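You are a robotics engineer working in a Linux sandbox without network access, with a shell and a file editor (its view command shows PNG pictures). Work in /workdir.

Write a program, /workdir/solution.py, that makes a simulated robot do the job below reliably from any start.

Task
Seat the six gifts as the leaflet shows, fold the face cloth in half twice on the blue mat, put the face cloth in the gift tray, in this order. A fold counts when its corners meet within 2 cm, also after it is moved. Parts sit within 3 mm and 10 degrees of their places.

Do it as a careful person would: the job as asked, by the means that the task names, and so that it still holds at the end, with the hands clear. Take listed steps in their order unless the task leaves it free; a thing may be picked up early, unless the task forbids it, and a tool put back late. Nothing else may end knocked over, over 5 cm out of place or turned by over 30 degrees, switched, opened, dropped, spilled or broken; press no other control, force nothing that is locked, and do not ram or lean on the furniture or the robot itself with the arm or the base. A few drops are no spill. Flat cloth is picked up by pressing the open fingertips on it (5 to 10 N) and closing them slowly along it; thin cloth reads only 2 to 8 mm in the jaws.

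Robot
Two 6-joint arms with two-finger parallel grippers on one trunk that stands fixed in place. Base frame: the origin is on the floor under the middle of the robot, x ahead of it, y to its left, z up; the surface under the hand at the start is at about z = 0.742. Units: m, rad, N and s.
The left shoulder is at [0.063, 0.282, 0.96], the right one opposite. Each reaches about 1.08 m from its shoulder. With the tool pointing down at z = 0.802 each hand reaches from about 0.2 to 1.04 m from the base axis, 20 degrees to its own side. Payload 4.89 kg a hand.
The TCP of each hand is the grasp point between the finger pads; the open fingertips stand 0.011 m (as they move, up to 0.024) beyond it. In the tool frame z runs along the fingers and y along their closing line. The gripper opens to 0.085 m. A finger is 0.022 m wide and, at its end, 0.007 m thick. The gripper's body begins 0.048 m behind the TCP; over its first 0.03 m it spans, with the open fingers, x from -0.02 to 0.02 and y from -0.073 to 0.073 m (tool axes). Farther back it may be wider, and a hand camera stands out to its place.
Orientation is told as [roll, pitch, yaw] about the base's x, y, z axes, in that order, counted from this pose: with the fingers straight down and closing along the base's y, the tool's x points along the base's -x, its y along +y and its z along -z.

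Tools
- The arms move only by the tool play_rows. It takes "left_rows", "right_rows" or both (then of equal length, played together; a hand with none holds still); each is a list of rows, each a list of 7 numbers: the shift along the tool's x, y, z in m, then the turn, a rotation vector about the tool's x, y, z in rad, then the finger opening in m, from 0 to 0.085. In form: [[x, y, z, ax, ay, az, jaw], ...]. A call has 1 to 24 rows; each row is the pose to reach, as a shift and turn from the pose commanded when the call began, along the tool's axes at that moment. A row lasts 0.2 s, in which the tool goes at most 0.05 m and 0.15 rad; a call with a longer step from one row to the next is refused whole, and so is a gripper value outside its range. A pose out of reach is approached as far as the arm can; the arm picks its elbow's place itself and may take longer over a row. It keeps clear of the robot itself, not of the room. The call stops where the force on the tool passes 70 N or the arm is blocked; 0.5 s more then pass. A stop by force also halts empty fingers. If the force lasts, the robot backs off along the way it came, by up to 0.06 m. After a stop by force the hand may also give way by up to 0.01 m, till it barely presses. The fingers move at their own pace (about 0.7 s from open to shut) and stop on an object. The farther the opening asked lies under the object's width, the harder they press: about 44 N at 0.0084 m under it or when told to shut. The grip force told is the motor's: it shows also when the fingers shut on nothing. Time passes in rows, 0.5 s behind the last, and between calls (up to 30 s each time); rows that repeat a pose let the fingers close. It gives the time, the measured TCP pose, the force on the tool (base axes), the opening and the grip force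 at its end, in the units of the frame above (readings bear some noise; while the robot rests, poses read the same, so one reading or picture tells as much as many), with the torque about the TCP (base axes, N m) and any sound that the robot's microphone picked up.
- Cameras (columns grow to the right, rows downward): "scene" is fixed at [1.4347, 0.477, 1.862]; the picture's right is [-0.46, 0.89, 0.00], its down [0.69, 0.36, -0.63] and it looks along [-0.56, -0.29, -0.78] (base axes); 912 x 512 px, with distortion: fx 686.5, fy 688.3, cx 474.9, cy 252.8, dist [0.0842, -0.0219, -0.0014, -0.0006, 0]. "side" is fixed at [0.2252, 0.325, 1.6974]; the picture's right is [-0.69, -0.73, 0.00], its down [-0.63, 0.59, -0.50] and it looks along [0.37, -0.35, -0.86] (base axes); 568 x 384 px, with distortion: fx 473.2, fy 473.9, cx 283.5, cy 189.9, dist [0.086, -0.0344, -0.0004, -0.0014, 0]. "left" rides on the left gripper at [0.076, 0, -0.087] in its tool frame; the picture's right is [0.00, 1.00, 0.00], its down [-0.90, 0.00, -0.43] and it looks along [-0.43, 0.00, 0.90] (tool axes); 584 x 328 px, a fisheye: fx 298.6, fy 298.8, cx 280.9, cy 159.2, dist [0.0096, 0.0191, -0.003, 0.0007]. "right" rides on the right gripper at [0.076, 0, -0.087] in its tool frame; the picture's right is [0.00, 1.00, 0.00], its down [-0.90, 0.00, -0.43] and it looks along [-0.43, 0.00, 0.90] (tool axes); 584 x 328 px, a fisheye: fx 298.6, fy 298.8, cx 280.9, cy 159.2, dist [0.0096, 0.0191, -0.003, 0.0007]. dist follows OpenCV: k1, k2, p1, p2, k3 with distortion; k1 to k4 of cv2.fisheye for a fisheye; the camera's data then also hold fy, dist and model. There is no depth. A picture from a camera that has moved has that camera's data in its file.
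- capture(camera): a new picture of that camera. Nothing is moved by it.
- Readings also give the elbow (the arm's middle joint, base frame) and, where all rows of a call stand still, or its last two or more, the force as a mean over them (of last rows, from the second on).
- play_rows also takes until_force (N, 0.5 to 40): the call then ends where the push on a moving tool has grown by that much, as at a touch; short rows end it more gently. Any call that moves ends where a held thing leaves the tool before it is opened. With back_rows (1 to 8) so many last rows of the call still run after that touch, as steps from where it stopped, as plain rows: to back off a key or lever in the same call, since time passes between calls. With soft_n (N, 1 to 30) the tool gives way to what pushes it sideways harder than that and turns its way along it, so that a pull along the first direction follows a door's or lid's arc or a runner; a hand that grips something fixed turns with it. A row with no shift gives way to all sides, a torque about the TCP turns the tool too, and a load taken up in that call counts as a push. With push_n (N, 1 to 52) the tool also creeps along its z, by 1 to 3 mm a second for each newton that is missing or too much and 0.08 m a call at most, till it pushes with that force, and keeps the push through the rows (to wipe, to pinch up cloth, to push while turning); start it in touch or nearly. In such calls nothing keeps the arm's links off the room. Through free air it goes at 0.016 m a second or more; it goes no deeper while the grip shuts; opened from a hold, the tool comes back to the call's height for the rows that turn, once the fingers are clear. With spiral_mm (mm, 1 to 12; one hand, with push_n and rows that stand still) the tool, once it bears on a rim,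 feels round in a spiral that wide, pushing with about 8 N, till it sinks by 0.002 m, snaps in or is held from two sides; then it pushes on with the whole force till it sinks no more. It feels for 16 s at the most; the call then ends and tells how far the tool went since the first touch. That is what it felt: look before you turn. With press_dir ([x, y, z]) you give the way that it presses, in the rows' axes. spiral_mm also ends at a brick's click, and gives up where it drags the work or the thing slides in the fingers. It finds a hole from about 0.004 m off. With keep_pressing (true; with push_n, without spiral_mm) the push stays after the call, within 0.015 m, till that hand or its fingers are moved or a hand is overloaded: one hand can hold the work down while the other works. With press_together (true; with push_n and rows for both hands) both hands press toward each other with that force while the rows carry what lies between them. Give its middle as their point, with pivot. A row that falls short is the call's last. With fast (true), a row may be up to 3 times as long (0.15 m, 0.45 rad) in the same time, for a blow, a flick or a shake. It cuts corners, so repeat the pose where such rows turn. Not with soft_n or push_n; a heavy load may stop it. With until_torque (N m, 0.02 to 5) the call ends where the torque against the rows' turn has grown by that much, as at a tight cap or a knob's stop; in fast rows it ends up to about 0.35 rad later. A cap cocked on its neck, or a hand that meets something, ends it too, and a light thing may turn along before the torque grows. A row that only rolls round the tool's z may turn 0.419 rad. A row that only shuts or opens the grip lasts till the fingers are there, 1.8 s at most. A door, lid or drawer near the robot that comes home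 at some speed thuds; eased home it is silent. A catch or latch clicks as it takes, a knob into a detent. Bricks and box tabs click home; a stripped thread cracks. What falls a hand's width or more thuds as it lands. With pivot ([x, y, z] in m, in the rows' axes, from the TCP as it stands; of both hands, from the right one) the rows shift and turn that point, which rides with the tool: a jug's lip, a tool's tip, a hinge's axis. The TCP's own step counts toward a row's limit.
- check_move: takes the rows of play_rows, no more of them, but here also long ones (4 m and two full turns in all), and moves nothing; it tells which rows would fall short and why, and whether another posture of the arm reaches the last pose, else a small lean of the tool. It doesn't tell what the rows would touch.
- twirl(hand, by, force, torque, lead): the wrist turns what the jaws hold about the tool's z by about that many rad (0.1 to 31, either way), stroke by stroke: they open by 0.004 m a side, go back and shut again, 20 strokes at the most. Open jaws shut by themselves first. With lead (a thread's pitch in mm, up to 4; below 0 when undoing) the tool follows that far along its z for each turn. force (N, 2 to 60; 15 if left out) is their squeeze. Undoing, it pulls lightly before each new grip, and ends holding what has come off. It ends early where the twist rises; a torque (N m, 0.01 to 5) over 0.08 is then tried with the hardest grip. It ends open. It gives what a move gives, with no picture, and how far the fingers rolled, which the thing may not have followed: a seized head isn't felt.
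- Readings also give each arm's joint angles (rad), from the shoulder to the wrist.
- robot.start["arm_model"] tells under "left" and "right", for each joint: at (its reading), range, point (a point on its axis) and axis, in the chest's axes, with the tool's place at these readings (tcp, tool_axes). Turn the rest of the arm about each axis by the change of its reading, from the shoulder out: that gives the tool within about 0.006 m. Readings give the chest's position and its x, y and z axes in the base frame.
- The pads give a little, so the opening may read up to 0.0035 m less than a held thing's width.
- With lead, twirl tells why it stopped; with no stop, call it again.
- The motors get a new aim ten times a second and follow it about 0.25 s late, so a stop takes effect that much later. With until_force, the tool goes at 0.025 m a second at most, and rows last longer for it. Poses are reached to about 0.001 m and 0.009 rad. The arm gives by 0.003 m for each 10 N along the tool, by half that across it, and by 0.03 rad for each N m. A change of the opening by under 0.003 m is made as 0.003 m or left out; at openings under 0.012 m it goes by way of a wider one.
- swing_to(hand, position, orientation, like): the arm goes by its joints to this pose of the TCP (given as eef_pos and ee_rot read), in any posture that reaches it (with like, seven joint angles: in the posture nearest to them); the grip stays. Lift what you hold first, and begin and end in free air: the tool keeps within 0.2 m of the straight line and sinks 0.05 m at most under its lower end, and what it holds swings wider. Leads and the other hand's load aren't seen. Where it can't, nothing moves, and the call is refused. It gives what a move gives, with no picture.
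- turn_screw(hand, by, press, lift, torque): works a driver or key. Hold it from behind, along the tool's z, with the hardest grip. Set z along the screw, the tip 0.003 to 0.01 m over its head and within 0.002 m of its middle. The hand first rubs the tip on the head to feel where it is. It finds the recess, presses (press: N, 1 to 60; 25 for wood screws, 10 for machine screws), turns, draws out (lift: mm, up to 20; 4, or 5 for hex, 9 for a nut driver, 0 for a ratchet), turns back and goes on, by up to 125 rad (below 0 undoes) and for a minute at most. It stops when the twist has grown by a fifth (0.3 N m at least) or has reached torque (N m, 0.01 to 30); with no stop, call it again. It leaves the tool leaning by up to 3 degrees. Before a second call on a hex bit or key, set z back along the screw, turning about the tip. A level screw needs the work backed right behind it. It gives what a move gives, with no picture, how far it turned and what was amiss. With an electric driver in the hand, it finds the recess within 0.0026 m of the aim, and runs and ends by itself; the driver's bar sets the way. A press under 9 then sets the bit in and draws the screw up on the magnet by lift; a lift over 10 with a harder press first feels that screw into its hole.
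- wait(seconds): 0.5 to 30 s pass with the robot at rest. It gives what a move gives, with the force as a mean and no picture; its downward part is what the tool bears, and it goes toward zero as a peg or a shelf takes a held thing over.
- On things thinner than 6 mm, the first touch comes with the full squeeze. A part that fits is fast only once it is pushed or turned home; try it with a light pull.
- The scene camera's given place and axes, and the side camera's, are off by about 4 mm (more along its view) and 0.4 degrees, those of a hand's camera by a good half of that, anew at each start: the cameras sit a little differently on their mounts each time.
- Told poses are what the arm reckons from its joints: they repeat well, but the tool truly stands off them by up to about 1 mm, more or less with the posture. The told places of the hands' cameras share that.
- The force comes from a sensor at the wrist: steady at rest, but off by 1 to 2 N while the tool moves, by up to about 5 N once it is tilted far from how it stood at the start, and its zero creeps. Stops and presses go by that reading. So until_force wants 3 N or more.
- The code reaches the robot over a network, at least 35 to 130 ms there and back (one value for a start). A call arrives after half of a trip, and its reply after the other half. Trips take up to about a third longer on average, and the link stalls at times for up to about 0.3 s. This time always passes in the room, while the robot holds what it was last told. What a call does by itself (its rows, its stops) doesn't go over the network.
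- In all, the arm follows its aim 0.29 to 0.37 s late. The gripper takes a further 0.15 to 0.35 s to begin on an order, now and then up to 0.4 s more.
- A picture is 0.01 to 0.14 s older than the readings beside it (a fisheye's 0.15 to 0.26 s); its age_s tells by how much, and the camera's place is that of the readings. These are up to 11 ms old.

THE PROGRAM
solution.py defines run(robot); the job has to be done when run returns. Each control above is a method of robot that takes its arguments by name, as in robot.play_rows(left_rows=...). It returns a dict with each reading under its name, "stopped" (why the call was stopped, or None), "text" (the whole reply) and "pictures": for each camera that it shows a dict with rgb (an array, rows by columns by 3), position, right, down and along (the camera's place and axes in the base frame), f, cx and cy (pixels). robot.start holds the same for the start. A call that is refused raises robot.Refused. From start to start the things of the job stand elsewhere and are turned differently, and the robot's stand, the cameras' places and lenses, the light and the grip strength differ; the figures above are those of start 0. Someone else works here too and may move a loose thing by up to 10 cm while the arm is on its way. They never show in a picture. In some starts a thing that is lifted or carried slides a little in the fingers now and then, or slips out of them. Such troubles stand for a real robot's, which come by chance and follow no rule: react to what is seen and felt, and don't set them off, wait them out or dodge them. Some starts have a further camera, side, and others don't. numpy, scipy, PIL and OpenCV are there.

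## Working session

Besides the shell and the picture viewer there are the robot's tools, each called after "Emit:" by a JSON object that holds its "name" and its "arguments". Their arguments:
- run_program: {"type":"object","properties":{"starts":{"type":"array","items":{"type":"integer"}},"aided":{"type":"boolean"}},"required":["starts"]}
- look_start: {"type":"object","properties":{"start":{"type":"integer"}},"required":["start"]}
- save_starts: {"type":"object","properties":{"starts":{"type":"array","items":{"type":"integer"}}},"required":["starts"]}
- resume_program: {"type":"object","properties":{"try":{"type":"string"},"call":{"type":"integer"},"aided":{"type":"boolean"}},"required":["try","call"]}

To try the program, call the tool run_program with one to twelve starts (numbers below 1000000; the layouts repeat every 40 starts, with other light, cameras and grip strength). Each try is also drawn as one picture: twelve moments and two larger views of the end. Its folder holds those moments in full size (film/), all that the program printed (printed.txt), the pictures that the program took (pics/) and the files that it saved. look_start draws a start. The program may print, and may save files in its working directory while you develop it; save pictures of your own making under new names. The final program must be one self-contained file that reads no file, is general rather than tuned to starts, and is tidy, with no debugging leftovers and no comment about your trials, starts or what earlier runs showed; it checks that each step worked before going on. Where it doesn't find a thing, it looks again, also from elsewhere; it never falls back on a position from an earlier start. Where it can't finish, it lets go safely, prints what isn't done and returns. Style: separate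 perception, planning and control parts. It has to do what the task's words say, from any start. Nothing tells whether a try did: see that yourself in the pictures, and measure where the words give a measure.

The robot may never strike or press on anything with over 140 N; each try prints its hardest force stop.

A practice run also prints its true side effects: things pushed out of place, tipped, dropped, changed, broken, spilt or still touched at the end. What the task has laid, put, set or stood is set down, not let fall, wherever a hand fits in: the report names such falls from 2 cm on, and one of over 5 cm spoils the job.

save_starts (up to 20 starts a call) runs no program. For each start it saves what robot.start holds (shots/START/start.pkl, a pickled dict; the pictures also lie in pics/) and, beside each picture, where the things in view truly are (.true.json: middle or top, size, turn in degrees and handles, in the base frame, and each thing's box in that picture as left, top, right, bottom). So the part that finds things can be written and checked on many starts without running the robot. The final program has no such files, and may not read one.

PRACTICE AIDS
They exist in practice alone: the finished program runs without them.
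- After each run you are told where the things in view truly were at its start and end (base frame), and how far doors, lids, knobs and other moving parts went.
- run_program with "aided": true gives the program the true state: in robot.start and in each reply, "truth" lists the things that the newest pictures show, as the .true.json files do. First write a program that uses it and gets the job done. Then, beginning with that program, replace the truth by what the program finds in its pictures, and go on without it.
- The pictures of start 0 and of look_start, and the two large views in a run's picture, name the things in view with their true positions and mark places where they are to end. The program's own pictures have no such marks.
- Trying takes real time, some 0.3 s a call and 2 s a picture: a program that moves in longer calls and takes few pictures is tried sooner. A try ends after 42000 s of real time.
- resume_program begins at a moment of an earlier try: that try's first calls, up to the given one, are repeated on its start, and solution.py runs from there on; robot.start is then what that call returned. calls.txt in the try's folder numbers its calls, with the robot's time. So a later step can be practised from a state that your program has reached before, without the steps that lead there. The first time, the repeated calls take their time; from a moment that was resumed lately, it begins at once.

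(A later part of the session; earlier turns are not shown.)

```bash
cd /workdir && cat src/00_head.py src/10_geometry.py src/40_plan.py
```

```text
"""Pack the face care gift tray: seat six gifts, fold the face cloth twice, lay it in the tray.

The file has five parts: the things of the job, geometry, perception, planning and control.
Lengths are in metres, angles in radians, and a flat pose is (x, y, yaw) in the base frame.
"""
import itertools
import time
from collections import namedtuple
from contextlib import suppress
from functools import partial

import cv2
import numpy as np
from scipy import ndimage
from scipy.optimize import least_squares
from scipy.signal import find_peaks
from scipy.spatial.transform import Rotation

# ======================================================================================
# The things of the job
# ======================================================================================

HANDS = ("left", "right")
TABLE = 0.742
MAT = np.array([0.744, 0.456])

# The leaflet is an A3 sheet on a stand that leans back from the mat.
LEAFLET_WIDTH, LEAFLET_DEPTH, LEAFLET_HEIGHT = 0.42, 0.14, 0.263

# In the tray's frame y points from the insert to the compartment for the cloth.
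TRAY = np.array([0.21, 0.29])
TRAY_RIM = TABLE + 0.035
TRAY_FLOOR = TABLE + 0.004
INSERT_TOP = TABLE + 0.034
POCKET_FLOOR = TABLE + 0.024
INSERT = (-0.1014, 0.1014, -0.1416, -0.0356)
COMPARTMENT = (-0.099, 0.099, -0.033, 0.139)

# period: the turn after which a gift looks the same again (0 for a round one).
# pocket: its place in the tray's frame, as the leaflet shows it.
# coat: the colours of its body and of its lid or cap.
# bands: the colours of its top along its length, as (colour, width, from, to).
Gift = namedtuple("Gift", "name width length height period pocket coat bands")
GIFTS = (
    Gift("face cream jar", 0.048, 0.048, 0.036, 0, (-0.0698, -0.0885), ("white", "metal"),
         (("silver", 0.048, -0.024, 0.024),)),
    Gift("serum bottle", 0.028, 0.075, 0.024, 2 * np.pi, (-0.0154, -0.0885), ("navy", "yellow"),
         (("yellow", 0.023, 0.017, 0.0375), ("white", 0.023, -0.0295, 0.0078))),
    Gift("eye cream pot", 0.034, 0.034, 0.029, 0, (0.0318, -0.0635), ("mint", "deep green"),
         (("green", 0.034, -0.017, 0.017),)),
    Gift("lip balm pot", 0.028, 0.028, 0.028, 0, (0.0318, -0.1145), ("white", "red"),
         (("red", 0.028, -0.014, 0.014),)),
    Gift("honey soap", 0.030, 0.040, 0.025, np.pi, (0.0770, -0.0633), ("yellow", "yellow"),
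         (("yellow", 0.03, 0.0083, 0.02), ("white", 0.03, -0.0083, 0.0083),
          ("yellow", 0.03, -0.02, -0.0083))),
    Gift("sea salt soap", 0.030, 0.040, 0.025, np.pi, (0.0770, -0.1137), ("azure", "azure"),
         (("azure", 0.03, 0.0083, 0.02), ("white", 0.03, -0.0083, 0.0083),
          ("azure", 0.03, -0.02, -0.0083))),
)
# Where a gift is: its flat pose and the height that it stands on.
Spot = namedtuple("Spot", "pose foot")
# How a gift lies that may have tipped over: its middle, and its own axes as columns.
Lie = namedtuple("Lie", "centre axes")

CLOTH = 0.25
# Corners have to meet within 2 cm; this leaves room for the error in measuring them.
CORNER_GAP = 0.018
# With the tray's floor under it, the folded cloth stands as high as this many layers.
IN_TRAY = 5


class Unfinished(Exception):
    """A step of the job could not be done."""


# ======================================================================================
# Geometry
# ======================================================================================

UP = np.array([0.0, 0.0, 1.0])


def norm(v):
    return np.sqrt(np.square(v).sum(-1))


def unit(v):
    v = np.asarray(v, float)
    return v / np.maximum(norm(v), 1e-12)[..., None]


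def wrap(angle, period=2 * np.pi):
    return (angle + period / 2) % period - period / 2


def heading(v):
    return np.arctan2(v[1], v[0])


def direction(angle):
    return np.stack([np.cos(angle), np.sin(angle)], -1)


def leftward(v):
    return np.stack([-v[..., 1], v[..., 0]], -1)


def turned(points, angle):
    c, s = np.cos(angle), np.sin(angle)
    return np.asarray(points, float) @ np.array([[c, s], [-s, c]])


def spin(angle):
    """The matrix, or matrices, of a turn about the vertical."""
    return Rotation.from_rotvec(np.multiply.outer(angle, UP)).as_matrix()


def to_world(pose, points):
    return turned(points, pose[2]) + pose[:2]


def to_local(pose, points):
    return turned(np.asarray(points, float)[..., :2] - pose[:2], -pose[2])


def at_height(points, z=0.0):
    points = np.asarray(points, float)[..., :2]
    return np.concatenate([points, np.broadcast_to(z, points.shape[:-1])[..., None]], -1)


def box(x0, x1, y0, y1):
    """The corners of a rectangle, counterclockwise."""
    return np.array([[x0, y0], [x1, y0], [x1, y1], [x0, y1]])


def centred_box(size):
    return box(-size[0] / 2, size[0] / 2, -size[1] / 2, size[1] / 2)


def disc(diameter):
    return direction(np.linspace(0, 2 * np.pi, 48, endpoint=False)) * diameter / 2


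def box_distance(pose, size, points):
    """How far points lie outside a rectangle; below zero inside it."""
    over = np.abs(to_local(pose, points)) - np.asarray(size) / 2
    return norm(np.maximum(over, 0)) + np.minimum(over.max(-1), 0)


def bisector(quad, k):
    """The heading that halves a corner of a quadrilateral."""
    return heading(unit(quad[k - 1] - quad[k]) + unit(quad[k - 3] - quad[k]))


def along_outline(polygon, spacing, trim=0.0):
    """Points on a counterclockwise polygon with their outward normals."""
    points, normals = [], []
    for a, b in zip(polygon, np.roll(polygon, -1, 0)):
        way, length = unit(b - a), norm(b - a) - 2 * trim
        count = max(1, int(round(length / spacing)))
        points += [a + way * (trim + length * (k + 0.5) / count) for k in range(count)]
        normals += [-leftward(way)] * count
    return np.array(points), np.array(normals)


# ======================================================================================
# Planning
# ======================================================================================

# A pose of a tool: the TCP's position, the tool's axes as columns, and the finger opening.
Pose = namedtuple("Pose", "position axes opening")

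OPEN = 0.085
CAMERA_PLACE = np.array([0.076, 0.0, -0.087])
CAMERA_AXES = np.array([[0.0, 1.0, 0.0], [-0.9024, 0.0, -0.431], [-0.431, 0.0, 0.9024]])
SIDE = {"left": 1, "right": -1}
ARM_BASE = {hand: np.array([0.06, 0.42 * side, 0.96]) for hand, side in SIDE.items()}
UPPER_ARM, FOREARM, WRIST_OFFSET, WRIST_LINK, TOOL_LENGTH = 0.425, 0.392, 0.134, 0.1, 0.242
ROLL_LIMIT = 2.98
UPPER_BALLS = 6
ALL_YAWS = np.radians(np.arange(-180, 180, 30))
REST_PLACES = ((0.42, 0.42), (0.33, 0.58), (0.2, 0.7))

Posture = namedtuple("Posture", "slack roll centres radii")


def other_hand(hand):
    return HANDS[hand == HANDS[0]]


def finger_reach(opening):
    """How far the fingertips stand beyond the TCP."""
    return np.sqrt(0.057 ** 2 - (opening / 2 - 0.0063) ** 2) - 0.033


def tool_axes(yaw, pitch=0.0, roll=0.0):
    """Unturned, the fingers point down, close along y and have the camera on their -x side."""
    return Rotation.from_euler("xyz", [roll, pitch, yaw]).as_matrix() * [-1, 1, -1]


def leaned(axes, toward, angle):
    """The same tool with its wrist tipped toward a level direction."""
    return Rotation.from_rotvec([-toward[1] * angle, toward[0] * angle, 0]).as_matrix() @ axes


def tips_at(point, axes, opening):
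    """The pose that has the middle between the fingertips at a point."""
    return Pose(np.asarray(point) - finger_reach(opening) * axes[:, 2], axes, opening)


def tips(pose):
    return pose.position + finger_reach(pose.opening) * pose.axes[:, 2]


def finger_points(pose):
    """Points on the ends and the backs of both fingers."""
    points = [(x, side * (pose.opening / 2 + y), z) for x in (-0.011, 0, 0.011) for side in (1, -1)
              for y, z in ((0, 0), (0.007, 0), (0.011, -0.02))]
    return tips(pose) + np.array(points) @ pose.axes.T


def shifted(pose, shift):
    return pose._replace(position=pose.position + shift)


def camera_on(target, distance, yaw, pitch, raised):
    """The pose that shows a target in the hand's picture, raised by an angle over its middle."""
    axes, ray = tool_axes(yaw, pitch), np.cos(raised) * CAMERA_AXES[2] - np.sin(raised) * CAMERA_AXES[1]
    return Pose(target - axes @ (CAMERA_PLACE + distance * ray), axes, OPEN)


def rest_pose(hand, stage=0):
    """Where a hand waits; with each stage it is farther out of the other's way."""
    x, y = REST_PLACES[stage]
    return Pose(np.array([x, y * SIDE[hand], 1.2]), tool_axes(0.0), OPEN)


def cross(a, b):
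    return np.array([a[1] * b[2] - a[2] * b[1], a[2] * b[0] - a[0] * b[2], a[0] * b[1] - a[1] * b[0]])


def wrist_frame(hand, position, along):
    """The wrist's centre, the normal of the arm's plane and the last link before the tool."""
    centre = position - TOOL_LENGTH * along
    out = centre - ARM_BASE[hand]
    swing = heading(out) + SIDE[hand] * np.arcsin(min(1.0, WRIST_OFFSET / norm(out[:2])))
    normal = np.array([-np.sin(swing), np.cos(swing), 0.0])
    return centre, normal, unit(cross(along, normal))


def wrist_span(hand, pose):
    centre, normal, link = wrist_frame(hand, pose.position, pose.axes[:, 2])
    return norm(centre - WRIST_LINK * link + SIDE[hand] * WRIST_OFFSET * normal - ARM_BASE[hand])


def posture(hand, pose):
    """The arm's spare reach, its wrist roll, and balls that cover it from fingers to shoulder."""
    x, z = pose.axes[:, 0], pose.axes[:, 2]
    centre, normal, link = wrist_frame(hand, pose.position, z)
    bend = centre - WRIST_LINK * link
    wrist = bend + SIDE[hand] * WRIST_OFFSET * normal
    span, way = norm(wrist - ARM_BASE[hand]), unit(wrist - ARM_BASE[hand])
    ahead = np.clip((UPPER_ARM ** 2 - FOREARM ** 2 + span ** 2) / (2 * span), 0, UPPER_ARM)
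    elbow = ARM_BASE[hand] + ahead * way + np.sqrt(UPPER_ARM ** 2 - ahead ** 2) * cross(way, normal)
    finger, knuckle = pose.opening / 2 + 0.005, 0.04 + pose.opening / 8
    gripper = np.array([[0, side * y, z] for y, z in ((finger, 0.005), (finger + 0.008, -0.028), (knuckle, -0.065))
                        for side in (1, -1)] + [[0.085, 0, -0.105], [0, 0, -0.11], [0, 0, -0.175]])
    centres = np.vstack([pose.position + gripper @ pose.axes.T, centre, bend, (bend + wrist) / 2,
                         np.linspace(wrist, elbow, 8),
                         np.linspace(elbow, ARM_BASE[hand], UPPER_BALLS) - SIDE[hand] * WRIST_OFFSET * normal])
    radii = np.array([0.013] * 4 + [0.026, 0.026, 0.035, 0.045, 0.045, 0.058, 0.058, 0.045, 0.058]
                     + [0.045] * 6 + [0.07, 0.075] + [0.06] * (UPPER_BALLS - 1))
    roll = np.arctan2(cross(link, x) @ z, -link @ x)
    return Posture(min(UPPER_ARM + FOREARM - span, span - 0.17), roll, centres, radii)


def sweep(hand, start, goal, share):
    """A pose on the straight way between two, with the wrist rolling within its range."""
    rolls = [posture(hand, pose).roll for pose in (start, goal)]
    poses = []
    for t in share:
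        position = start.position + t * (goal.position - start.position)
        z = unit((1 - t) * start.axes[:, 2] + t * goal.axes[:, 2])
        link, roll = wrist_frame(hand, position, z)[2], rolls[0] + t * (rolls[1] - rolls[0])
        x = np.sin(roll) * cross(z, link) - np.cos(roll) * link
        poses.append(Pose(position, np.stack([x, cross(z, x), z], 1), goal.opening))
    return poses


def turn_between(a, b):
    return np.arccos(np.clip((np.trace(a.axes.T @ b.axes) - 1) / 2, -1, 1))


def arm_gap(a, b):
    return (norm(a.centres[:, None] - b.centres) - a.radii[:, None] - b.radii).min()


class Bench:
    """What is known of the things on the table."""

    def __init__(self):
        self.mat = self.tray = None
        self.leaflet_sides = (1, -1)
        self.loose = {}
        self.seated = set()
        self.cloth = np.zeros((0, 2))

    def pocket(self, gift):
        return Spot(np.array([*to_world(self.tray, gift.pocket), self.tray[2]]), POCKET_FLOOR)

    def part_distance(self, part, points):
        """How far points lie outside the tray's insert or its compartment."""
        middle = np.array([*to_world(self.tray, box(*part).mean(0)), self.tray[2]])
        return box_distance(middle, np.ptp(box(*part), axis=0), points)

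    def things(self, points, but=None):
        """For each thing on the mat: how far the points are from it, and the height of its top."""
        outside = box_distance(self.tray, TRAY, points)
        found = [(outside, TRAY_FLOOR), (np.abs(outside + 0.002) - 0.002, TRAY_RIM),
                 (self.part_distance(INSERT, points), INSERT_TOP)]
        for gift, spot in {**self.loose, **{g: self.pocket(g) for g in self.seated}}.items():
            if gift is not but:
                found.append((box_distance(spot.pose, (gift.width, gift.length), points)
                              if gift.period else norm(points - spot.pose[:2]) - gift.width / 2,
                              spot.foot + gift.height))
        if len(self.cloth):
            found.append((norm(points[:, None] - self.cloth).min(1) + 0.005, TABLE + 0.06))
        return found

    def tops(self, points, reach, but=None):
        """The height of the highest thing within reach of each point."""
        return np.max([np.where(gaps < reach, top, TABLE) for gaps, top in self.things(points[:, :2], but)], 0)

    def clearance(self, centres, radii, but):
        """How far balls stay from the table and the things on it."""
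        gaps = [np.maximum(gaps, centres[:, 2] - top) for gaps, top in self.things(centres[:, :2], but)]
        return (np.min(gaps + [centres[:, 2] - TABLE], 0) - radii).min()

    def hand_fits(self, hand, pose, but):
        """Whether a hand reaches a pose from above with nothing but its fingers near the things."""
        _, _, centres, radii = posture(hand, pose)
        return (all(self.margin(hand, shifted(pose, out * way_out(pose))) > 0 for out in (0, HOVER))
                and self.clearance(centres[2:], radii[2:], but) > 0.002)

    def ground(self, chart, but):
        """For each cell of a chart: the least and the greatest height at which a gift may rest there."""
        least = np.where(self.part_distance(INSERT, chart.points) < -0.005, POCKET_FLOOR, TABLE)
        return np.array([least, [self.tops(row, 0.012, but) for row in chart.points]])

    def room(self, arm):
        """How far an arm stays from the leaflet's side of the mat and, fingers aside, the table."""
        gaps = [(arm.centres[4:, 2] - arm.radii[4:]).min() - TABLE + 0.02]
        slope = unit([LEAFLET_DEPTH, LEAFLET_HEIGHT])
        for side in self.leaflet_sides:
            out = side * to_local(self.mat, arm.centres)[:, 1] - MAT[1] / 2
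            from_top = np.stack([out - LEAFLET_DEPTH, arm.centres[:, 2] - TABLE - LEAFLET_HEIGHT], 1)
            distance = np.where(from_top[:, 0] > 0, from_top[:, 1], np.where(
                from_top @ slope > 0, norm(from_top), from_top @ leftward(slope)))
            gaps.append((distance - arm.radii)[:-UPPER_BALLS].min())
        return min(gaps)

    def tray_room(self, arm):
        """How far an arm stays from the tray with the gifts in it."""
        walls = np.abs(box_distance(self.tray, TRAY - 0.004, arm.centres)) - 0.002
        gifts = self.part_distance(INSERT, arm.centres)
        return min((norm(np.maximum(np.stack([gaps, arm.centres[:, 2] - top], 1), 0)) - arm.radii).min()
                   for gaps, top in ((walls, TRAY_RIM), (gifts, TABLE + 0.062)))

    def margin(self, hand, pose, other=None):
        """The least of spare reach, spare wrist roll and spare room; a pose is good above zero."""
        arm = posture(hand, pose)
        spare = [arm.slack - 0.008, 0.1 * (ROLL_LIMIT - abs(arm.roll)), self.room(arm) - 0.015]
        return min(spare + ([arm_gap(arm, other) - 0.02] if other else []))

    def route(self, hand, start, goal, other):
        """Poses that lead through free air to the goal: straight, or else by a detour."""
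        def least(way):
            return min(self.margin(hand, pose, other) for a, b in zip([start] + way, way)
                       for pose in sweep(hand, a, b, np.linspace(0.1, 1, 10)))

        def drawn_in(pose, z, pull, aside):
            shift = pull * unit((ARM_BASE[hand] - pose.position)[:2]) + (0, aside * SIDE[hand])
            position = at_height(pose.position[:2] + shift, max(z, pose.position[2]))
            return Pose(position, pose.axes, goal.opening)

        needed = min(0.0, self.margin(hand, start, other), self.margin(hand, goal, other)) - 0.002
        ways = [[goal]]
        for aside, z, pull in itertools.product((0.0, 0.2), (0.95, 1.08, 1.15), (0.0, 0.08, 0.16)):
            first, last = (drawn_in(pose, z, pull, aside) for pose in (start, goal))
            ways += [[first, goal], [last, goal], [first, last, goal]]
        return next((way for way in ways if least(way) > needed), None)


def best_choice(choices, rate):
    rated = [(rate(choice), k) for k, choice in enumerate(choices)]
    return choices[max(rated)[1]] if rated and np.isfinite(max(rated)[0]) else None


def plan_look(bench, hands, target, distance, yaws, raised, now):
    """A hand and its pose to look at a point from as straight above as its reach allows."""
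    def rate(choice):
        hand, pose, pitch = choice
        if bench.margin(hand, pose) < 0.005:
            return -np.inf
        travel = norm(pose.position - now[hand].position) + 0.05 * turn_between(pose, now[hand])
        return pitch - 0.5 * travel

    choices = [(hand, camera_on(target, distance, yaw, pitch, raised), pitch) for hand in hands
               for yaw in yaws for pitch in (0.15, 0.0, -0.15, -0.3, -0.5)]
    choice = best_choice(choices, rate)
    return choice and choice[:2]


def plan_peer(bench, targets, place, now):
    """A hand and its pose that has its camera at a place and shows the targets clear of the fingers."""
    def rate(choice):
        hand, pose = choice
        x, y, _ = CAMERA_AXES @ pose.axes.T @ unit(targets - place).T
        off_centre = max(np.abs(x).max() / 0.65, np.abs(y + 0.17).max() / 0.27)
        if (off_centre > 1 or tips(pose)[2] < TABLE + 0.05 or bench.margin(hand, pose) < 0.003
                or bench.tray_room(posture(hand, pose)) < 0.008):
            return -np.inf
        return -norm(pose.position - now[hand].position) - 0.1 * turn_between(pose, now[hand]) - 0.3 * off_centre

    tools = [tool_axes(yaw, pitch) for yaw in np.arange(24) * np.pi / 12 for pitch in np.arange(-0.6, 0.7, 0.15)]
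    poses = [Pose(place - axes @ CAMERA_PLACE, axes, OPEN) for axes in tools]
    return best_choice(list(itertools.product(HANDS, poses)), rate)


Transfer = namedtuple("Transfer", "hand yaw pitch turn spread")
HOVER = 0.085


def gift_grasp(gift, spot, yaw, pitch):
    """The tool's pose on a gift; yaw is counted from the gift's own."""
    depth = min(gift.height - 0.013, 0.018) - 0.008 * abs(np.sin(pitch))
    width = gift.width if abs(np.sin(yaw)) > 0.7 else gift.length
    return tips_at(at_height(spot.pose, spot.foot + gift.height - depth),
                   tool_axes(spot.pose[2] + yaw, pitch), width)


def finger_room(bench, gift, grasp):
    """How much room the fingers have beside a gift that they hold."""
    spots = [(x, side * (grasp.opening / 2 + 0.009), 0) for x in (-0.012, 0, 0.012) for side in (1, -1)]
    points = (tips(grasp) + np.array(spots) @ grasp.axes.T)[:, :2]
    return min([0.02] + [gaps.min() for gaps, top in bench.things(points, but=gift) if top > tips(grasp)[2]])


def plan_transfer(bench, gift, spot, goal, now, favoured):
    """How to take a gift from its spot to the goal with one hand, or None if no hand can."""
    quarters = np.pi / 2 * np.arange(4)
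    turns = np.arange(0, 2 * np.pi, gift.period or np.pi / 6)
    yaws = quarters if gift.period else turns
    choices = []
    for pitches in ((0.0,), (-0.2, 0.2), (-0.4, 0.4), (-0.6,)):
        for hand, pitch in itertools.product(HANDS, pitches):
            def rate(place, yaw):
                grasp = gift_grasp(gift, place, yaw, pitch)
                margin = min(bench.margin(hand, shifted(grasp, UP * z)) for z in (0, HOVER))
                return grasp, margin, finger_room(bench, gift, grasp)

            ends = [(yaw, *rate(goal, yaw)) for yaw in quarters]
            for yaw in yaws:
                grasp, margin, room = rate(spot, yaw)
                for end_yaw, end, end_margin, end_room in ends:
                    turn = end_yaw - yaw
                    if min(margin, end_margin) < 0 or np.abs(wrap(turns - turn)).min() > 0.01:
                        continue
                    if end_room < 0.002 or room < -0.002 or grasp.opening > OPEN - 0.008:
                        continue
                    score = (20 * min(margin, end_margin, 0.02) + 100 * min(room, 0.012)
                             + 60 * min(end_room, 0.008) - 30 * grasp.opening + (hand in favoured)
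                             - 0.1 * (turn_between(now[hand], grasp) + turn_between(grasp, end)))
                    spread = np.clip(2 * room - 0.004, 0.008, 0.02)
                    choices.append((score, Transfer(hand, yaw, pitch, turn, spread)))
        if choices:
            return max(choices)[1]
    return None


def free_places(bench, gift):
    """Points on the mat with room for the gift; first the roomiest of those well within both arms' reach."""
    points = Chart(bench.mat, MAT - 0.1, 0.03).points.reshape(-1, 2)
    room = np.min([gaps for gaps, _ in bench.things(points, but=gift)], 0) - gift.length / 2
    stretch = np.max([norm(points - ARM_BASE[hand][:2]) for hand in HANDS], 0)
    order = np.argsort(stretch - 3 * np.minimum(np.minimum(room, -box_distance(bench.mat, MAT, points)), 0.09))
    return points[order[room[order] > 0.022]]


def plan_staging(bench, gift, spot, now, favoured):
    """A free spot on the mat to which a gift can be taken, and from there to its pocket."""
    for point in free_places(bench, gift)[:40:4]:
        for turn in (0.0, 0.8, -0.8, 1.6, -1.6):
            stage = Spot(np.array([*point, spot.pose[2] + turn]), TABLE)
            if (plan_transfer(bench, gift, spot, stage, now, favoured)
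                    and plan_transfer(bench, gift, stage, bench.pocket(gift), now, favoured)):
                return stage
    return None


def carry_way(bench, gift, hand, start, end, hang):
    """A way to above the end pose that keeps the hand and the gift's foot, hang below the TCP, just clear."""
    count = max(norm(end.position - start.position) / 0.03, turn_between(start, end) / 0.3)
    way, z = [], start.position[2]
    for pose in sweep(hand, start, end, np.linspace(0, 1, 2 + int(count))):
        _, _, centres, radii = posture(hand, pose)
        lacking = bench.tops(centres, radii + 0.02, gift) + radii - centres[:, 2]
        z = max(z, bench.tops(tips(pose)[None], gift.length / 2 + 0.045, gift)[0] + hang + 0.014,
                pose.position[2] + lacking[4:].max() + 0.005)
        way.append(Pose(at_height(pose.position, z), pose.axes, start.opening))
    return way


# A grip on a gift as it lies: the tool's pose, and the opening with which it comes. Set down from it
# at the pitch, the gift is so high and has its top up (1), to the side (0) or down (-1).
Regrip = namedtuple("Regrip", "hand grasp opening pitch height upright")
REGRIP_PITCHES = np.radians(np.arange(-30, 61, 15))


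def regrips(gift, lie):
    """The grips on a gift as it lies, each with a score and the room that it needs."""
    spins = spin(np.radians(np.arange(0, 1 if gift.period else 90, 15)))
    for twist, quarter, pitch in itertools.product(spins, QUARTER_TURNS, REGRIP_PITCHES):
        tool, size = tool_axes(0.0, pitch), gift_size(gift) @ np.abs(quarter)
        axes = lie.axes @ twist @ quarter @ tool
        if axes[2, 2] > -0.45 or abs(axes[2, 1]) > 0.6:
            continue
        across_round = not gift.period and abs(axes[:, 0] @ lie.axes[:, 2]) > 0.8
        deepest = min(0.005, 0.034 - np.abs(tool[:, 2]) @ size / 2)
        for short, (spread, room) in itertools.product((0.0, 0.003) if across_round else (0.0, 0.003, 0.009),
                                                       ((0.02, 0.002), (0.012, 0.0015), (0.007, 0.0))):
            grasp = tips_at(lie.centre + axes @ (0.003, 0.0, deepest - short), axes, size[1])
            score = 3 * quarter[2, 2] + 80 * (spread - short) - 1.5 * axes[2, 2] - abs(axes[2, 1]) - 10 * size[1]
            yield score, room, Regrip(None, grasp, min(OPEN, size[1] + spread), pitch, size[2], quarter[2, 2])


def way_out(pose):
    """The steepest way along which the fingers leave what stands between them."""
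    return unit(UP - pose.axes[2, 1] * pose.axes[:, 1])


def possible_regrips(bench, gift, lie, chance=float):
    """The grips that a hand can take; first, varied by chance, those that set the gift most nearly upright."""
    hands = sorted(HANDS, key=lambda hand: norm(ARM_BASE[hand] - lie.centre))
    given = set()
    for _, room, grip in sorted(regrips(gift, lie), key=lambda rated: chance() - rated[0]):
        opened = grip.grasp._replace(opening=grip.opening)
        if min(bench.clearance(finger_points(pose), 0.0, gift) for pose in (grip.grasp, opened)) < room:
            continue
        for hand in hands:
            if (hand, opened.axes.tobytes()) not in given and bench.hand_fits(hand, opened, gift):
                given.add((hand, opened.axes.tobytes()))
                yield grip._replace(hand=hand)


def standing_spot(lie):
    return Spot(np.array([*lie.centre[:2], heading(lie.axes[:, 0])]), TABLE)


def stands_at(gift, lie, spot):
    twist = wrap(heading(lie.axes[:, 0]) - spot.pose[2], gift.period) if gift.period else 0.0
    return (lie.axes[2, 2] > 0.999 and abs(twist) < 0.15
            and norm(lie.centre - at_height(spot.pose, spot.foot + gift.height / 2)) < 0.005)


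def ready_to_seat(bench, gift, lie, now):
    """Whether a gift stands upright on the table, where a hand can take it to its pocket."""
    spot = standing_spot(lie)
    return (stands_at(gift, lie, spot) and box_distance(bench.tray, TRAY, lie.centre) > 0
            and plan_transfer(bench, gift, spot, bench.pocket(gift), now, ()) is not None)


# A gift is taken with a grip, carried along a way and lowered to an end pose; then it has the lie after.
Turning = namedtuple("Turning", "grip way end after")


def turnings(bench, gift, lie, grip):
    """The ways in which a gift can go from a grip to a free place."""
    tools = sorted((tool_axes(yaw, grip.pitch) for yaw in ALL_YAWS), key=lambda axes: -np.sum(axes * grip.grasp.axes))
    for place, axes in itertools.product(free_places(bench, gift)[:60:2], tools):
        turn = axes @ grip.grasp.axes.T
        after = Lie(at_height(place, TABLE + grip.height / 2), turn @ lie.axes)
        end = Pose(after.centre + turn @ (grip.grasp.position - lie.centre), axes, grip.opening)
        if bench.hand_fits(grip.hand, end, gift):
            way = carry_way(bench, gift, grip.hand, grip.grasp, end, norm(gift_size(gift)) / 2 + 0.02)
            if min(bench.margin(grip.hand, pose) for pose in way) > 0:
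                yield Turning(grip, way, end, after)


def plan_turning(bench, gift, lie, now, chance):
    """The next move toward having a gift ready to be seated, or None."""
    for grip in itertools.islice(possible_regrips(bench, gift, lie, chance), 12):
        for plan in itertools.islice(turnings(bench, gift, lie, grip), 0, 30, 3):
            if grip.upright > 0 and ready_to_seat(bench, gift, plan.after, now):
                return plan
            if grip.upright < 1 and next(possible_regrips(bench, gift, plan.after), grip).upright > grip.upright:
                return plan
    return None


def plan_coaxing(bench, gift, lie, chance):
    """A hand, the pose of its shut fingers on a gift that no grip reaches, and a shift into the open."""
    half = np.abs(lie.axes[2]) @ gift_size(gift) / 2

    def room(shift):
        points = lie.centre[:2] + np.outer((0.3, 0.6, 1.0), shift)
        return chance() / 100 + np.min([np.full(3, 0.08), -box_distance(bench.mat, MAT, points)] + [
            gaps for gaps, top in bench.things(points, gift) if top > lie.centre[2] - half + 0.006], 0).mean()

    for pitch, yaw, hand in itertools.product((0.0, 0.3, -0.3, 0.6), ALL_YAWS, HANDS):
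        pose = tips_at(lie.centre + UP * half, tool_axes(yaw, pitch), 0.0)
        if bench.clearance(finger_points(pose), 0.0, gift) > 0 and bench.hand_fits(hand, pose, gift):
            return hand, pose, at_height(max(0.03 * direction(ALL_YAWS), key=room))
    return None
```

```bash
cd /workdir && cat src/60_control.py
```

```text
# ======================================================================================
# Control
# ======================================================================================


class Setback(Exception):
    """A move did not go as planned; the step has to look again and start over."""


class Slip(Setback):
    """A held thing has left the fingers."""


def persist(arms, step, tries, failure):
    """Do a step; after a setback, or a picture that makes no sense, let go and start it over."""
    last = None
    for _ in range(tries):
        try:
            return step()
        except (Setback, ValueError, IndexError, cv2.error) as setback:
            last = setback
            arms.let_go()
    raise Unfinished(f"{failure} ({last})")


class Arms:
    """Moves the two hands and keeps their latest readings."""

    def __init__(self, robot, bench):
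        self.robot, self.bench, self.readings = robot, bench, robot.start
        self.openings = {hand: min(OPEN, max(0.0, self.width(hand))) for hand in HANDS}

    def width(self, hand):
        return self.readings[hand + "_width"]

    def holds(self, hand):
        return self.readings[hand + "_grip_force"] > 3 and self.width(hand) > 0.002

    def force(self, hand):
        return np.array(self.readings[hand + "_ft_force"])

    def pose(self, hand):
        roll, pitch, yaw = self.readings[hand + "_ee_rot"]
        return Pose(np.array(self.readings[hand + "_eef_pos"]), tool_axes(yaw, pitch, roll),
                    self.openings[hand])

    def poses(self):
        return {hand: self.pose(hand) for hand in HANDS}

    def is_at(self, hand, goal):
        now = self.pose(hand)
        return norm(now.position - goal.position) < 0.012 and turn_between(now, goal) < 0.08

    def play(self, paths, **options):
        """Play one pose a row for each hand; tells whether a touch that was asked for ended it."""
        for first in range(0, len(next(iter(paths.values()))), 24):
            rows = {}
            for hand, path in paths.items():
                now = self.pose(hand)
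                rows[hand + "_rows"] = [np.concatenate([
                    (pose.position - now.position) @ now.axes,
                    Rotation.from_matrix(now.axes.T @ pose.axes).as_rotvec(),
                    [np.clip(pose.opening, 0, OPEN)]]).tolist() for pose in path[first:first + 24]]
            try:
                self.readings = self.robot.play_rows(**rows, **options)
            except self.robot.Refused as refusal:
                raise Setback(f"a move was refused: {refusal}") from refusal
            self.openings.update({hand: rows[hand + "_rows"][-1][6] for hand in paths})
            stopped = self.readings["stopped"]
            if stopped and ("spiral_mm" in options or "as was asked" in stopped):
                return True
            if stopped:
                raise (Slip if "left the tool" in stopped else Setback)(stopped)
        if "out of reach" in self.readings["text"] and not all(self.is_at(h, p[-1]) for h, p in paths.items()):
            raise Setback("a hand fell short")
        return False

    def follow(self, ways, step=0.04, turn=0.13, **options):
        """Lead the hands together along straight lines through their poses."""
        paths = {hand: [self.pose(hand)] for hand in ways}
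        for goals in zip(*ways.values()):
            count, excess = 1, np.inf
            while excess > 1:
                share = np.linspace(0, 1, count + 1)
                legs = [sweep(hand, paths[hand][-1], goal, share) for hand, goal in zip(ways, goals)]
                excess = max(max(norm(a.position - b.position) / step, turn_between(a, b) / turn)
                             for leg in legs for a, b in zip(leg, leg[1:]))
                count = max(count + 1, int(count * excess))
            for hand, leg in zip(ways, legs):
                paths[hand] += leg[1:]
        return self.play({hand: path[1:] + path[-1:] for hand, path in paths.items()}, **options)

    def move(self, hand, *way, **options):
        return self.follow({hand: way}, **options)

    def grip(self, hand, opening):
        """Open or shut the fingers and wait until they are there or hold something."""
        for _ in range(3):
            before = self.width(hand)
            self.play({hand: [self.pose(hand)._replace(opening=opening)] * 2})
            if abs(self.width(hand) - opening) < 0.002 or abs(self.width(hand) - before) < 0.0005:
                return

    def rise(self, hand, z):
        """Lift the fingertips to at least a height, drawing the arm in if it is at full stretch."""
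        now = self.pose(hand)
        if tips(now)[2] < z - 0.005:
            goal = shifted(now, UP * (z - tips(now)[2]))
            lacking = max(0.0, 0.01 - posture(hand, goal).slack)
            self.move(hand, shifted(goal, lacking * unit(ARM_BASE[hand] - goal.position)))

    def travel(self, hand, goal):
        """Go to a pose through free air, sending the other arm to rest if it is in the way."""
        other = other_hand(hand)
        if self._try_route(hand, goal):
            return
        for resting, stage in ((other, 0), (hand, 0), (other, 0), (other, 1), (other, 2)):
            if self._try_route(resting, rest_pose(resting, stage)) and self._try_route(hand, goal):
                return
        raise Setback(f"the {hand} arm has no free way")

    def clear_way(self, hand, way):
        """Send the other arm to rest if it stands near these poses or the way up from the last."""
        other = other_hand(hand)
        arms = [posture(hand, pose) for pose in (*way, shifted(way[-1], UP * HOVER))]

        def gap():
            beside = posture(other, self.pose(other))
            return min(arm_gap(arm, beside) for arm in arms)

        for stage in range(len(REST_PLACES)):
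            if gap() < 0.04:
                self._try_route(other, rest_pose(other, stage))
        if gap() < 0.01:
            raise Setback(f"the {other} arm is in the way")

    def clear_view(self, hand, target):
        """Send the other arm to rest if it may hide what this hand is to look at."""
        other = other_hand(hand)
        if norm((posture(other, self.pose(other)).centres - target)[:, :2]).min() < 0.28:
            self._try_route(other, rest_pose(other))

    def _try_route(self, hand, goal):
        other = other_hand(hand)
        beside = posture(other, self.pose(other))
        way = (arm_gap(posture(hand, goal), beside) > 0.01
               and self.bench.route(hand, self.pose(hand), goal, beside))
        if way:
            with suppress(Setback):
                self.move(hand, *way)
        return self.is_at(hand, goal)

    def let_go(self):
        """Set down whatever the hands hold, open them and lift them clear."""
        for hand in HANDS:
            for step in (self._lower, self._open, lambda h: self.rise(h, TABLE + 0.11)):
                with suppress(Setback):
                    step(hand)

    def _lower(self, hand):
        if self.holds(hand):
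            now = self.pose(hand)
            self.move(hand, shifted(now, UP * min(0.0, TABLE + 0.012 - tips(now)[2])),
                      step=0.005, until_force=5)

    def _open(self, hand):
        self.grip(hand, np.clip(self.width(hand) + 0.007, 0.03, OPEN))

    def rest(self, hand):
        if norm(self.pose(hand).position - rest_pose(hand).position) > 0.02:
            self.travel(hand, rest_pose(hand))

    def withdraw(self):
        """Let go and, if it is known what stands in the way, send both hands to rest."""
        self.let_go()
        for hand in HANDS if self.bench.mat is not None else ():
            with suppress(Setback):
                self.rest(hand)


class Eyes:
    """Takes pictures, moving a hand where that is needed, and keeps the bench up to date."""

    def __init__(self, robot, arms, bench):
        self.robot, self.arms, self.bench = robot, arms, bench
        self.fixed = [name for name in robot.start["pictures"] if name not in HANDS] or ["scene"]
        self.balances, self.mounts = {}, {}

    def view(self, camera, picture=None):
        if picture is None:
            time.sleep(0.3)  # pictures lag, so the arm has to have been still for a moment
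            picture = self.robot.capture(camera=camera)["pictures"][camera]
        view = View(picture, self.balances.get(camera), self.mounts.get(camera),
                    self.arms.width(camera) if camera in HANDS else None)
        self.balances[camera] = view.balance
        if len(self.bench.seated) == len(GIFTS):
            view.mark_bare_mat(self.bench.mat, self.bench.tray)
        return view

    def look_at(self, target, distance, hands=HANDS, yaws=ALL_YAWS, raised=0.0):
        plan = plan_look(self.bench, hands, target, distance, yaws, raised, self.arms.poses())
        if plan is None:
            return None
        try:
            self.arms.travel(*plan)
        except Setback:
            return None
        return self.view(plan[0])

    def look_around(self):
        """Views of the mat from one place after another."""
        for camera in self.fixed:
            yield self.view(camera)
        for spot in ((0, 0), (-0.22, 0), (0.22, 0), (-0.1, 0.15), (-0.1, -0.15)):
            view = self.look_at(at_height(to_world(self.bench.mat, spot), TABLE), 0.42)
            if view:
                yield view

    def peer(self, targets, place):
        """A view of some points with a hand's camera at a place, or None."""
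        plan = plan_peer(self.bench, targets, place, self.arms.poses())
        with suppress(Setback):
            if plan:
                self.arms.travel(*plan)
                return self.view(plan[0])
        return None

    def circle(self, point):
        """Slanted views of a point from up to four sides."""
        targets = point + at_height(disc(0.06)[::12])
        nearest = heading(min((base - point for base in ARM_BASE.values()), key=norm))
        tries = ((self.peer(targets, point + at_height(out * direction(nearest + side), 0.18))
                  for out in (0.15, 0.1, 0.05)) for side in (2.3, 0.8, -0.8, -2.3))
        return list(filter(None, (next(filter(None, views), None) for views in tries)))

    def survey(self):
        """Find the mat, the leaflet, the tray, the cloth and the gifts."""
        bench = self.bench
        views = [self.view(*item) for item in self.robot.start["pictures"].items()]
        bench.mat = find_mat(views) if views else None
        if bench.mat is None:
            for hand in HANDS:
                self.arms.rise(hand, rest_pose(hand).position[2])
                views.append(self.view(hand))
                self.arms.rest(hand)
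            views += [self.view(camera) for camera in self.fixed]
            bench.mat = find_mat(views)
        if bench.mat is None:
            raise Unfinished("the blue mat was not found")
        for hand in HANDS:
            self.arms.rise(hand, TABLE + LEAFLET_HEIGHT + 0.04)
        overview = self.look_at(at_height(bench.mat, TABLE), 0.46)
        views += [overview] if overview else []
        bench.leaflet_sides = (leaflet_side(views, bench.mat),)
        bench.cloth = max((cloth_cover(view, bench.mat) for view in views), key=len)
        self.find_tray(views)
        self.find_gifts(views)

    def find_tray(self, views=(), may_move=True):
        mat, earlier = self.bench.mat, self.bench.tray if self.mounts else None
        found = [find_tray(view, mat, earlier) for view in views]
        further = (find_tray(view, mat, earlier) for view in (self.look_around() if may_move else ()))
        for score, pose in itertools.chain(sorted(found, key=lambda f: -f[0]), further):
            if score > 0.4:
                self.bench.tray = pose
                return
        raise Setback("the gift tray was not found")

    def track_tray(self, view):
        """Update the tray from a close view; tells whether it could be measured exactly."""
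        bench = self.bench
        pose = measure_tray(view, bench.tray)
        if pose is None:
            score, rough = find_tray(view, bench.mat, bench.tray if self.mounts else None)
            pose = measure_tray(view, rough) if score > 0.25 else None
        if pose is not None:
            bench.tray = pose
        return pose is not None

    def view_insert(self, hands, turn, distance):
        """A view of the insert from one side, in which the tray has been measured."""
        target = at_height(to_world(self.bench.tray, box(*INSERT).mean(0)), INSERT_TOP)
        yaws = heading(target - ARM_BASE[hands[0]]) + turn + np.array([-0.3, 0.0, 0.3])
        view = self.look_at(target, distance, hands, yaws)
        if view and not self.track_tray(view):
            self.find_tray()
            raise Setback("the tray is not where it was")
        return view

    def views_of_insert(self, hand, sides):
        views = []
        for turn, distance in sides:
            before = self.bench.tray
            view = self.view_insert([hand], turn, distance)
            if views and norm(before[:2] - self.bench.tray[:2]) > (0.004 if hand in self.mounts else 0.016):
                raise Setback("the tray has moved")
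            views += [view] if view else []
        return views

    def calibrate(self, hand):
        """Find how a hand's camera sits on its mount, from views of the insert from all sides."""
        if hand in self.mounts:
            return
        views = self.views_of_insert(hand, ((0.0, 0.3), (-1.7, 0.2), (1.7, 0.2)))
        self.mounts[hand] = np.zeros(6)
        if len(views) > 1:
            shots = [shot for view in views for shot in tray_shots(view, self.bench.tray)]
            self.bench.tray, self.mounts[hand], _ = fit_edges(
                shots, self.bench.tray, (0.014, 0.006, 0.002), fit_mount=True)

    def check_gifts(self):
        """Look at the insert from two sides and keep as seated only the gifts that show so."""
        hand = min(self.mounts or HANDS, key=lambda h: norm(ARM_BASE[h][:2] - self.bench.tray[:2]))
        views = self.views_of_insert(hand, ((-1.2, 0.2), (1.2, 0.2)))
        views += self.views_of_insert(hand, ((0.0, 0.2),)) if len(views) < 2 else []
        self.bench.seated = {gift for gift in GIFTS if sits_in(views, gift, self.bench.pocket(gift))}
        for gift in self.bench.seated:
            self.bench.loose.pop(gift, None)

    def find_gifts(self, views):
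        """Note where the gifts stand, as far as these views or further ones show them."""
        chart, tray = Chart(self.bench.mat, MAT + (0.16, 0.04), 0.002), self.bench.tray
        views, further = list(views), self.look_around()
        for gift in GIFTS:
            found = [spot_gift(view, gift, chart, tray) for view in views]
            while max(score for score, _ in found) < (0.55 if gift.period else 0.72):
                views += itertools.islice(further, 1)
                if len(views) == len(found):
                    break
                found.append(spot_gift(views[-1], gift, chart, tray))
            score, spot = max(found, key=lambda f: f[0])
            if score > 0.3:
                self.bench.loose[gift] = spot

    def likely_places(self, gift):
        """Where a gift may lie, by views of the whole mat; the likeliest place first."""
        views, chart = list(self.look_around()), Chart(self.bench.mat, MAT + (0.3, 0.2), 0.002)
        ground = self.bench.ground(chart, gift)
        untried = self.bench.leaflet_sides[0] * to_local(chart.pose, chart.points)[..., 1] < MAT[1] / 2
        for _ in range(4):
            _, lie = find_lie(views, gift, chart, ground, untried)
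            yield lie.centre
            untried *= norm(chart.points - lie.centre[:2]) > 0.04

    def find_lie(self, gift, places=()):
        """How a gift lies, seen from all sides; it is looked for at the places and then all over."""
        doubtful = [(0.45, None)]
        for place in itertools.chain(places, self.likely_places(gift)):
            score, lie = self.lie_near(gift, place)
            if score > 0.4 and norm((lie.centre - place)[:2]) > 0.025:
                score, lie = self.lie_near(gift, lie.centre)
            if score > 0.52:
                return lie
            doubtful.append((score, lie))
        _, lie = max(doubtful, key=lambda f: f[0])
        if lie is None:
            raise Setback(f"the {gift.name} was not found")
        return lie

    def lie_near(self, gift, place):
        views, chart = self.circle(place), Chart((*place[:2], 0.0), (0.18, 0.18), 0.001)
        if len(views) < 2:
            return 0.0, None
        score, lie = find_lie(views, gift, chart, self.bench.ground(chart, gift), norm(chart.points - place[:2]) < 0.06)
        partly_hidden = box_distance(self.bench.tray, TRAY, lie.centre) < -0.015
        return score + 0.11 * partly_hidden, lie

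    def find_cloth(self, z=TABLE + 0.004, distance=0.48):
        """The cloth, its outline taken to be at a height, from a hand's view that shows all of it."""
        bench = self.bench
        guesses = [bench.cloth.mean(0)] if len(bench.cloth) else []
        guesses += [to_world(bench.mat, (x, 0)) for x in (0.0, 0.2, -0.2)]
        cloth = None
        for count in range(5):
            target = at_height(guesses[0], z)
            hands = sorted(HANDS, key=lambda h: (h not in self.mounts, norm(ARM_BASE[h] - target)))
            for hand in hands[::-1] if count == 3 else hands:
                self.arms.clear_view(hand, target)
                view = self.look_at(target, distance + 0.03 * min(count, 2), [hand], raised=0.14)
                if view:
                    break
            shown = view or self.view(self.fixed[0])
            outline, whole = cloth_outline(shown, bench.mat, z)
            if outline is None:
                guesses.append(guesses.pop(0))
                continue
            bench.cloth, guesses[0] = outline[::10], outline.mean(0)
            cloth = describe_cloth(shown, outline, z)
            if whole and view:
                self.track_tray(view)
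                break
        if cloth is None:
            raise Unfinished("the face cloth was not found")
        return cloth

    def find_folded(self, expected, layers):
        """The folded cloth and its corners, in the order of those expected."""
        cloth = self.find_cloth(TABLE + 0.004 * layers, 0.36)
        quad = fitted_quad(cloth.outline, expected)
        if quad is None:
            raise Setback("a fold went wrong")
        return cloth, quad

    def hems_at(self, quad, k, layers):
        """The hems at one corner of the cloth, measured from straight above."""
        corner = at_height(quad[k], TABLE + 0.005 * layers)
        inward = bisector(quad, k)
        targets = corner + at_height(turned([(-0.015, -0.015), (0.055, 0), (0.045, 0.045), (0, 0.055)],
                                            inward - np.pi / 4))
        home = unit(min((base - corner for base in ARM_BASE.values()), key=norm)[:2])
        for height, aside in ((0.155, 0.0), (0.2, 0.0), (0.18, 0.04), (0.2, 0.09)):
            view = self.peer(targets, corner + at_height(aside * home, height))
            hems = view and measure_corner(view, corner, inward)
            if hems:
                return hems
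        raise Setback("a corner of the face cloth could not be measured")

    def lower_corners(self, point, inward):
        """The corners of the lower layers in the tray, as far as a slanted view shows them."""
        corner = at_height(point, TRAY_FLOOR + 0.005)
        targets = corner + at_height(turned([(-0.015, -0.015), (0.035, -0.01), (-0.01, 0.035)], inward - np.pi / 4))
        for out, height in ((0.13, 0.14), (0.17, 0.18), (0.08, 0.14), (0.1, 0.19), (0.05, 0.15)):
            view = self.peer(targets, corner + at_height(-out * direction(inward), height))
            if view:
                return jutting_corners(view, corner, inward)
        return []

    def gift_near(self, view, gift, point, span=0.24):
        """The exact spot of a gift that lies near a point in a close view, or None."""
        score, spot = spot_gift(view, gift, Chart((*point[:2], 0.0), (span, span), 0.0015),
                                self.bench.tray)
        return measure_gift(view, gift, spot) if score > 0.45 else None


class GiftPacker:
    """Seats the gifts in the insert, one after the other."""

    def __init__(self, arms, eyes, bench):
        self.arms, self.eyes, self.bench = arms, eyes, bench
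        self.random = np.random.default_rng(0)

    def seat_all(self):
        for _ in range(3):
            for gift in self.unseated():
                with suppress(Unfinished):
                    persist(self.arms, partial(self.seat, gift), 8, f"the {gift.name} is not seated")
            if self.all_seated():
                return
        raise Unfinished("not every gift could be seated")

    def unseated(self):
        return [gift for gift in GIFTS if gift not in self.bench.seated]

    def all_seated(self):
        persist(self.arms, self.eyes.check_gifts, 3, "the gifts could not be checked")
        return not self.unseated()

    def seat(self, gift):
        if gift not in self.bench.loose:
            self.recover(gift)
        if gift in self.bench.seated:
            return
        for _ in range(3):
            plan, stage = self.approach(gift)
            origin = self.bench.loose[gift]
            hang = self.pick_up(gift, plan)
            if stage is None:
                self.insert(gift, plan, hang, origin)
                return
            self.put_aside(gift, plan, hang, stage)
        raise Setback(f"the {gift.name} cannot be brought to its pocket")

    def recover(self, gift):
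        """Find a gift that has gone astray and, unless it is seated, stand it where a hand can take it."""
        bench = self.bench
        for hand in HANDS:
            self.eyes.calibrate(hand)
        self.eyes.view_insert(HANDS, 0.0, 0.3)
        places = [at_height(bench.pocket(gift).pose, TRAY_RIM)]
        for _ in range(6):
            lie = self.eyes.find_lie(gift, places)
            if stands_at(gift, lie, bench.pocket(gift)):
                bench.seated.add(gift)
                return
            if ready_to_seat(bench, gift, lie, self.arms.poses()):
                bench.loose[gift] = standing_spot(lie)
                return
            plan = plan_turning(bench, gift, lie, self.arms.poses(), self.chance)
            places = [self.turn_over(gift, *plan) if plan else self.coax(gift, lie)]
        raise Setback(f"the {gift.name} could not be stood upright")

    def chance(self):
        return self.random.normal(0, 0.1)

    def turn_over(self, gift, grip, way, end, after):
        """Take a gift as it lies and set it down at a free place; gives where it is then."""
        arms, hand = self.arms, grip.hand
        arms.clear_way(hand, [grip.grasp, *way, end])
        arms.travel(hand, shifted(grip.grasp, HOVER * way_out(grip.grasp))._replace(opening=grip.opening))
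        self.take(gift, hand, grip.grasp)
        way = [pose._replace(opening=arms.openings[hand]) for pose in (*way, end)]
        arms.move(hand, *way[:-1], step=0.016, turn=0.1)
        self.lower(hand, way[-1])
        self.release(hand, 0.016)
        return after.centre

    def coax(self, gift, lie):
        """Draw a gift out into the open with the shut fingertips on its top; gives where it is then."""
        plan = plan_coaxing(self.bench, gift, lie, self.chance)
        if plan is None:
            raise Setback(f"no hand reaches the {gift.name}")
        arms, (hand, pose, shift) = self.arms, plan
        arms.clear_way(hand, [pose, shifted(pose, shift)])
        arms.travel(hand, shifted(pose, UP * HOVER))
        self.lower(hand, pose)
        arms.move(hand, shifted(arms.pose(hand), shift), step=0.002, push_n=6)
        arms.move(hand, shifted(arms.pose(hand), UP * HOVER))
        return lie.centre + shift

    def plan(self, gift):
        """A transfer to the pocket, or else to a stage from which the other hand can take over."""
        bench, now, favoured = self.bench, self.arms.poses(), self.eyes.mounts
        spot = bench.loose[gift]
        plan = plan_transfer(bench, gift, spot, bench.pocket(gift), now, favoured)
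        if plan:
            return plan, None
        stage = plan_staging(bench, gift, spot, now, favoured)
        if stage is None:
            del bench.loose[gift]
            raise Setback(f"no hand can take the {gift.name}")
        return plan_transfer(bench, gift, spot, stage, now, favoured), stage

    def approach(self, gift):
        """Hover over a gift until a close view shows it right under the hand."""
        for _ in range(4):
            plan, stage = self.plan(gift)
            self.eyes.calibrate(plan.hand)
            expected = self.bench.loose.pop(gift)
            grasp = gift_grasp(gift, expected, plan.yaw, plan.pitch)
            self.arms.travel(plan.hand, shifted(grasp, UP * HOVER)._replace(
                opening=min(OPEN, grasp.opening + plan.spread)))
            spot = self.eyes.gift_near(self.eyes.view(plan.hand), gift, expected.pose)
            if spot is None:
                raise Setback(f"the {gift.name} is not where it was")
            twist = wrap(spot.pose[2] - expected.pose[2], gift.period) if gift.period else 0.0
            spot.pose[2] = expected.pose[2] + twist
            self.bench.loose[gift] = spot
            if norm(spot.pose[:2] - expected.pose[:2]) < 0.008 and abs(twist) < 0.12:
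                return plan, stage
        raise Setback(f"the {gift.name} could not be measured")

    def take(self, gift, hand, grasp):
        """Go down from above a gift and grip it."""
        arms = self.arms
        spread = grasp._replace(opening=arms.openings[hand])
        arms.clear_way(hand, [spread])
        arms.move(hand, shifted(spread, way_out(grasp) * (0.028 + 0.02 * abs(grasp.axes[2, 0]))))
        if arms.move(hand, spread, step=0.005, until_force=8):
            if norm(arms.pose(hand).position - grasp.position) > 0.003:
                raise Setback("a finger met something")
            arms.move(hand, shifted(arms.pose(hand), UP * 0.002))
        arms.grip(hand, grasp.opening - 0.0055)
        if not arms.holds(hand) or arms.width(hand) > grasp.opening + 0.003:
            raise Setback(f"the {gift.name} is not in the fingers")

    def pick_up(self, gift, plan):
        """Grip a gift that stands upright; gives how far its foot hangs below the TCP."""
        spot = self.bench.loose.pop(gift)
        self.take(gift, plan.hand, gift_grasp(gift, spot, plan.yaw, plan.pitch))
        return self.arms.pose(plan.hand).position[2] - spot.foot

    def held_at(self, gift, plan, hang, goal):
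        """The hand's pose that has the held gift standing at a spot."""
        end = gift_grasp(gift, goal, plan.yaw + plan.turn, plan.pitch)
        return Pose(at_height(end.position, goal.foot + hang), end.axes, self.arms.openings[plan.hand])

    def carry(self, gift, plan, hang, goal):
        arms, hand, end = self.arms, plan.hand, self.held_at(gift, plan, hang, goal)
        if self.bench.margin(hand, end) < -0.005:
            raise Setback("the place is out of this hand's reach")
        way = carry_way(self.bench, gift, hand, arms.pose(hand), end, hang)
        arms.clear_way(hand, way)
        arms.move(hand, *way, step=0.016, turn=0.1)

    def lower(self, hand, end):
        """Go down until the held gift touches; gives how far above the end pose that was."""
        arms = self.arms
        above = shifted(end, UP * (arms.pose(hand).position[2] - end.position[2]))
        arms.move(hand, above, shifted(end, UP * min(0.02, above.position[2] - end.position[2])), step=0.012)
        arms.move(hand, shifted(end, -UP * 0.01), step=0.002, until_force=5)
        return arms.pose(hand).position[2] - end.position[2]

    def release(self, hand, spread=0.007):
        self.arms.grip(hand, min(OPEN, self.arms.width(hand) + spread))
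        self.arms.move(hand, shifted(self.arms.pose(hand), UP * HOVER))

    def put_aside(self, gift, plan, hang, spot):
        self.carry(gift, plan, hang, spot)
        self.lower(plan.hand, self.held_at(gift, plan, hang, spot))
        self.release(plan.hand)
        self.bench.loose[gift] = spot

    def insert(self, gift, plan, hang, origin):
        """Set the held gift into its pocket, and see that it sits there."""
        arms, hand = self.arms, plan.hand
        try:
            self.hover(gift, plan, hang)
        except Setback:
            if arms.holds(hand):
                self.put_aside(gift, plan._replace(turn=0.0), hang, origin)
                self.eyes.find_tray()
            raise
        if self.lower(hand, self.held_at(gift, plan, hang, self.bench.pocket(gift))) > 0.0065:
            arms.play({hand: [arms.pose(hand)] * 3}, push_n=7, spiral_mm=4)
        self.release(hand)
        arms.grip(hand, OPEN)
        view = self.eyes.view(hand)
        self.eyes.track_tray(view)
        if not sits_in([view], gift, self.bench.pocket(gift)):
            raise Setback(f"the {gift.name} did not go into its pocket")
        self.bench.seated.add(gift)

    def hover(self, gift, plan, hang):
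        """Carry the gift on until a close view shows its pocket right under it."""
        for _ in range(4):
            aim = self.bench.pocket(gift)
            self.carry(gift, plan, hang, aim)
            if not self.eyes.track_tray(self.eyes.view(plan.hand)):
                self.eyes.find_tray([self.eyes.view(camera) for camera in self.eyes.fixed], False)
            elif norm(self.bench.pocket(gift).pose[:2] - aim.pose[:2]) < 0.008:
                return
        raise Setback("the pocket could not be measured")
```

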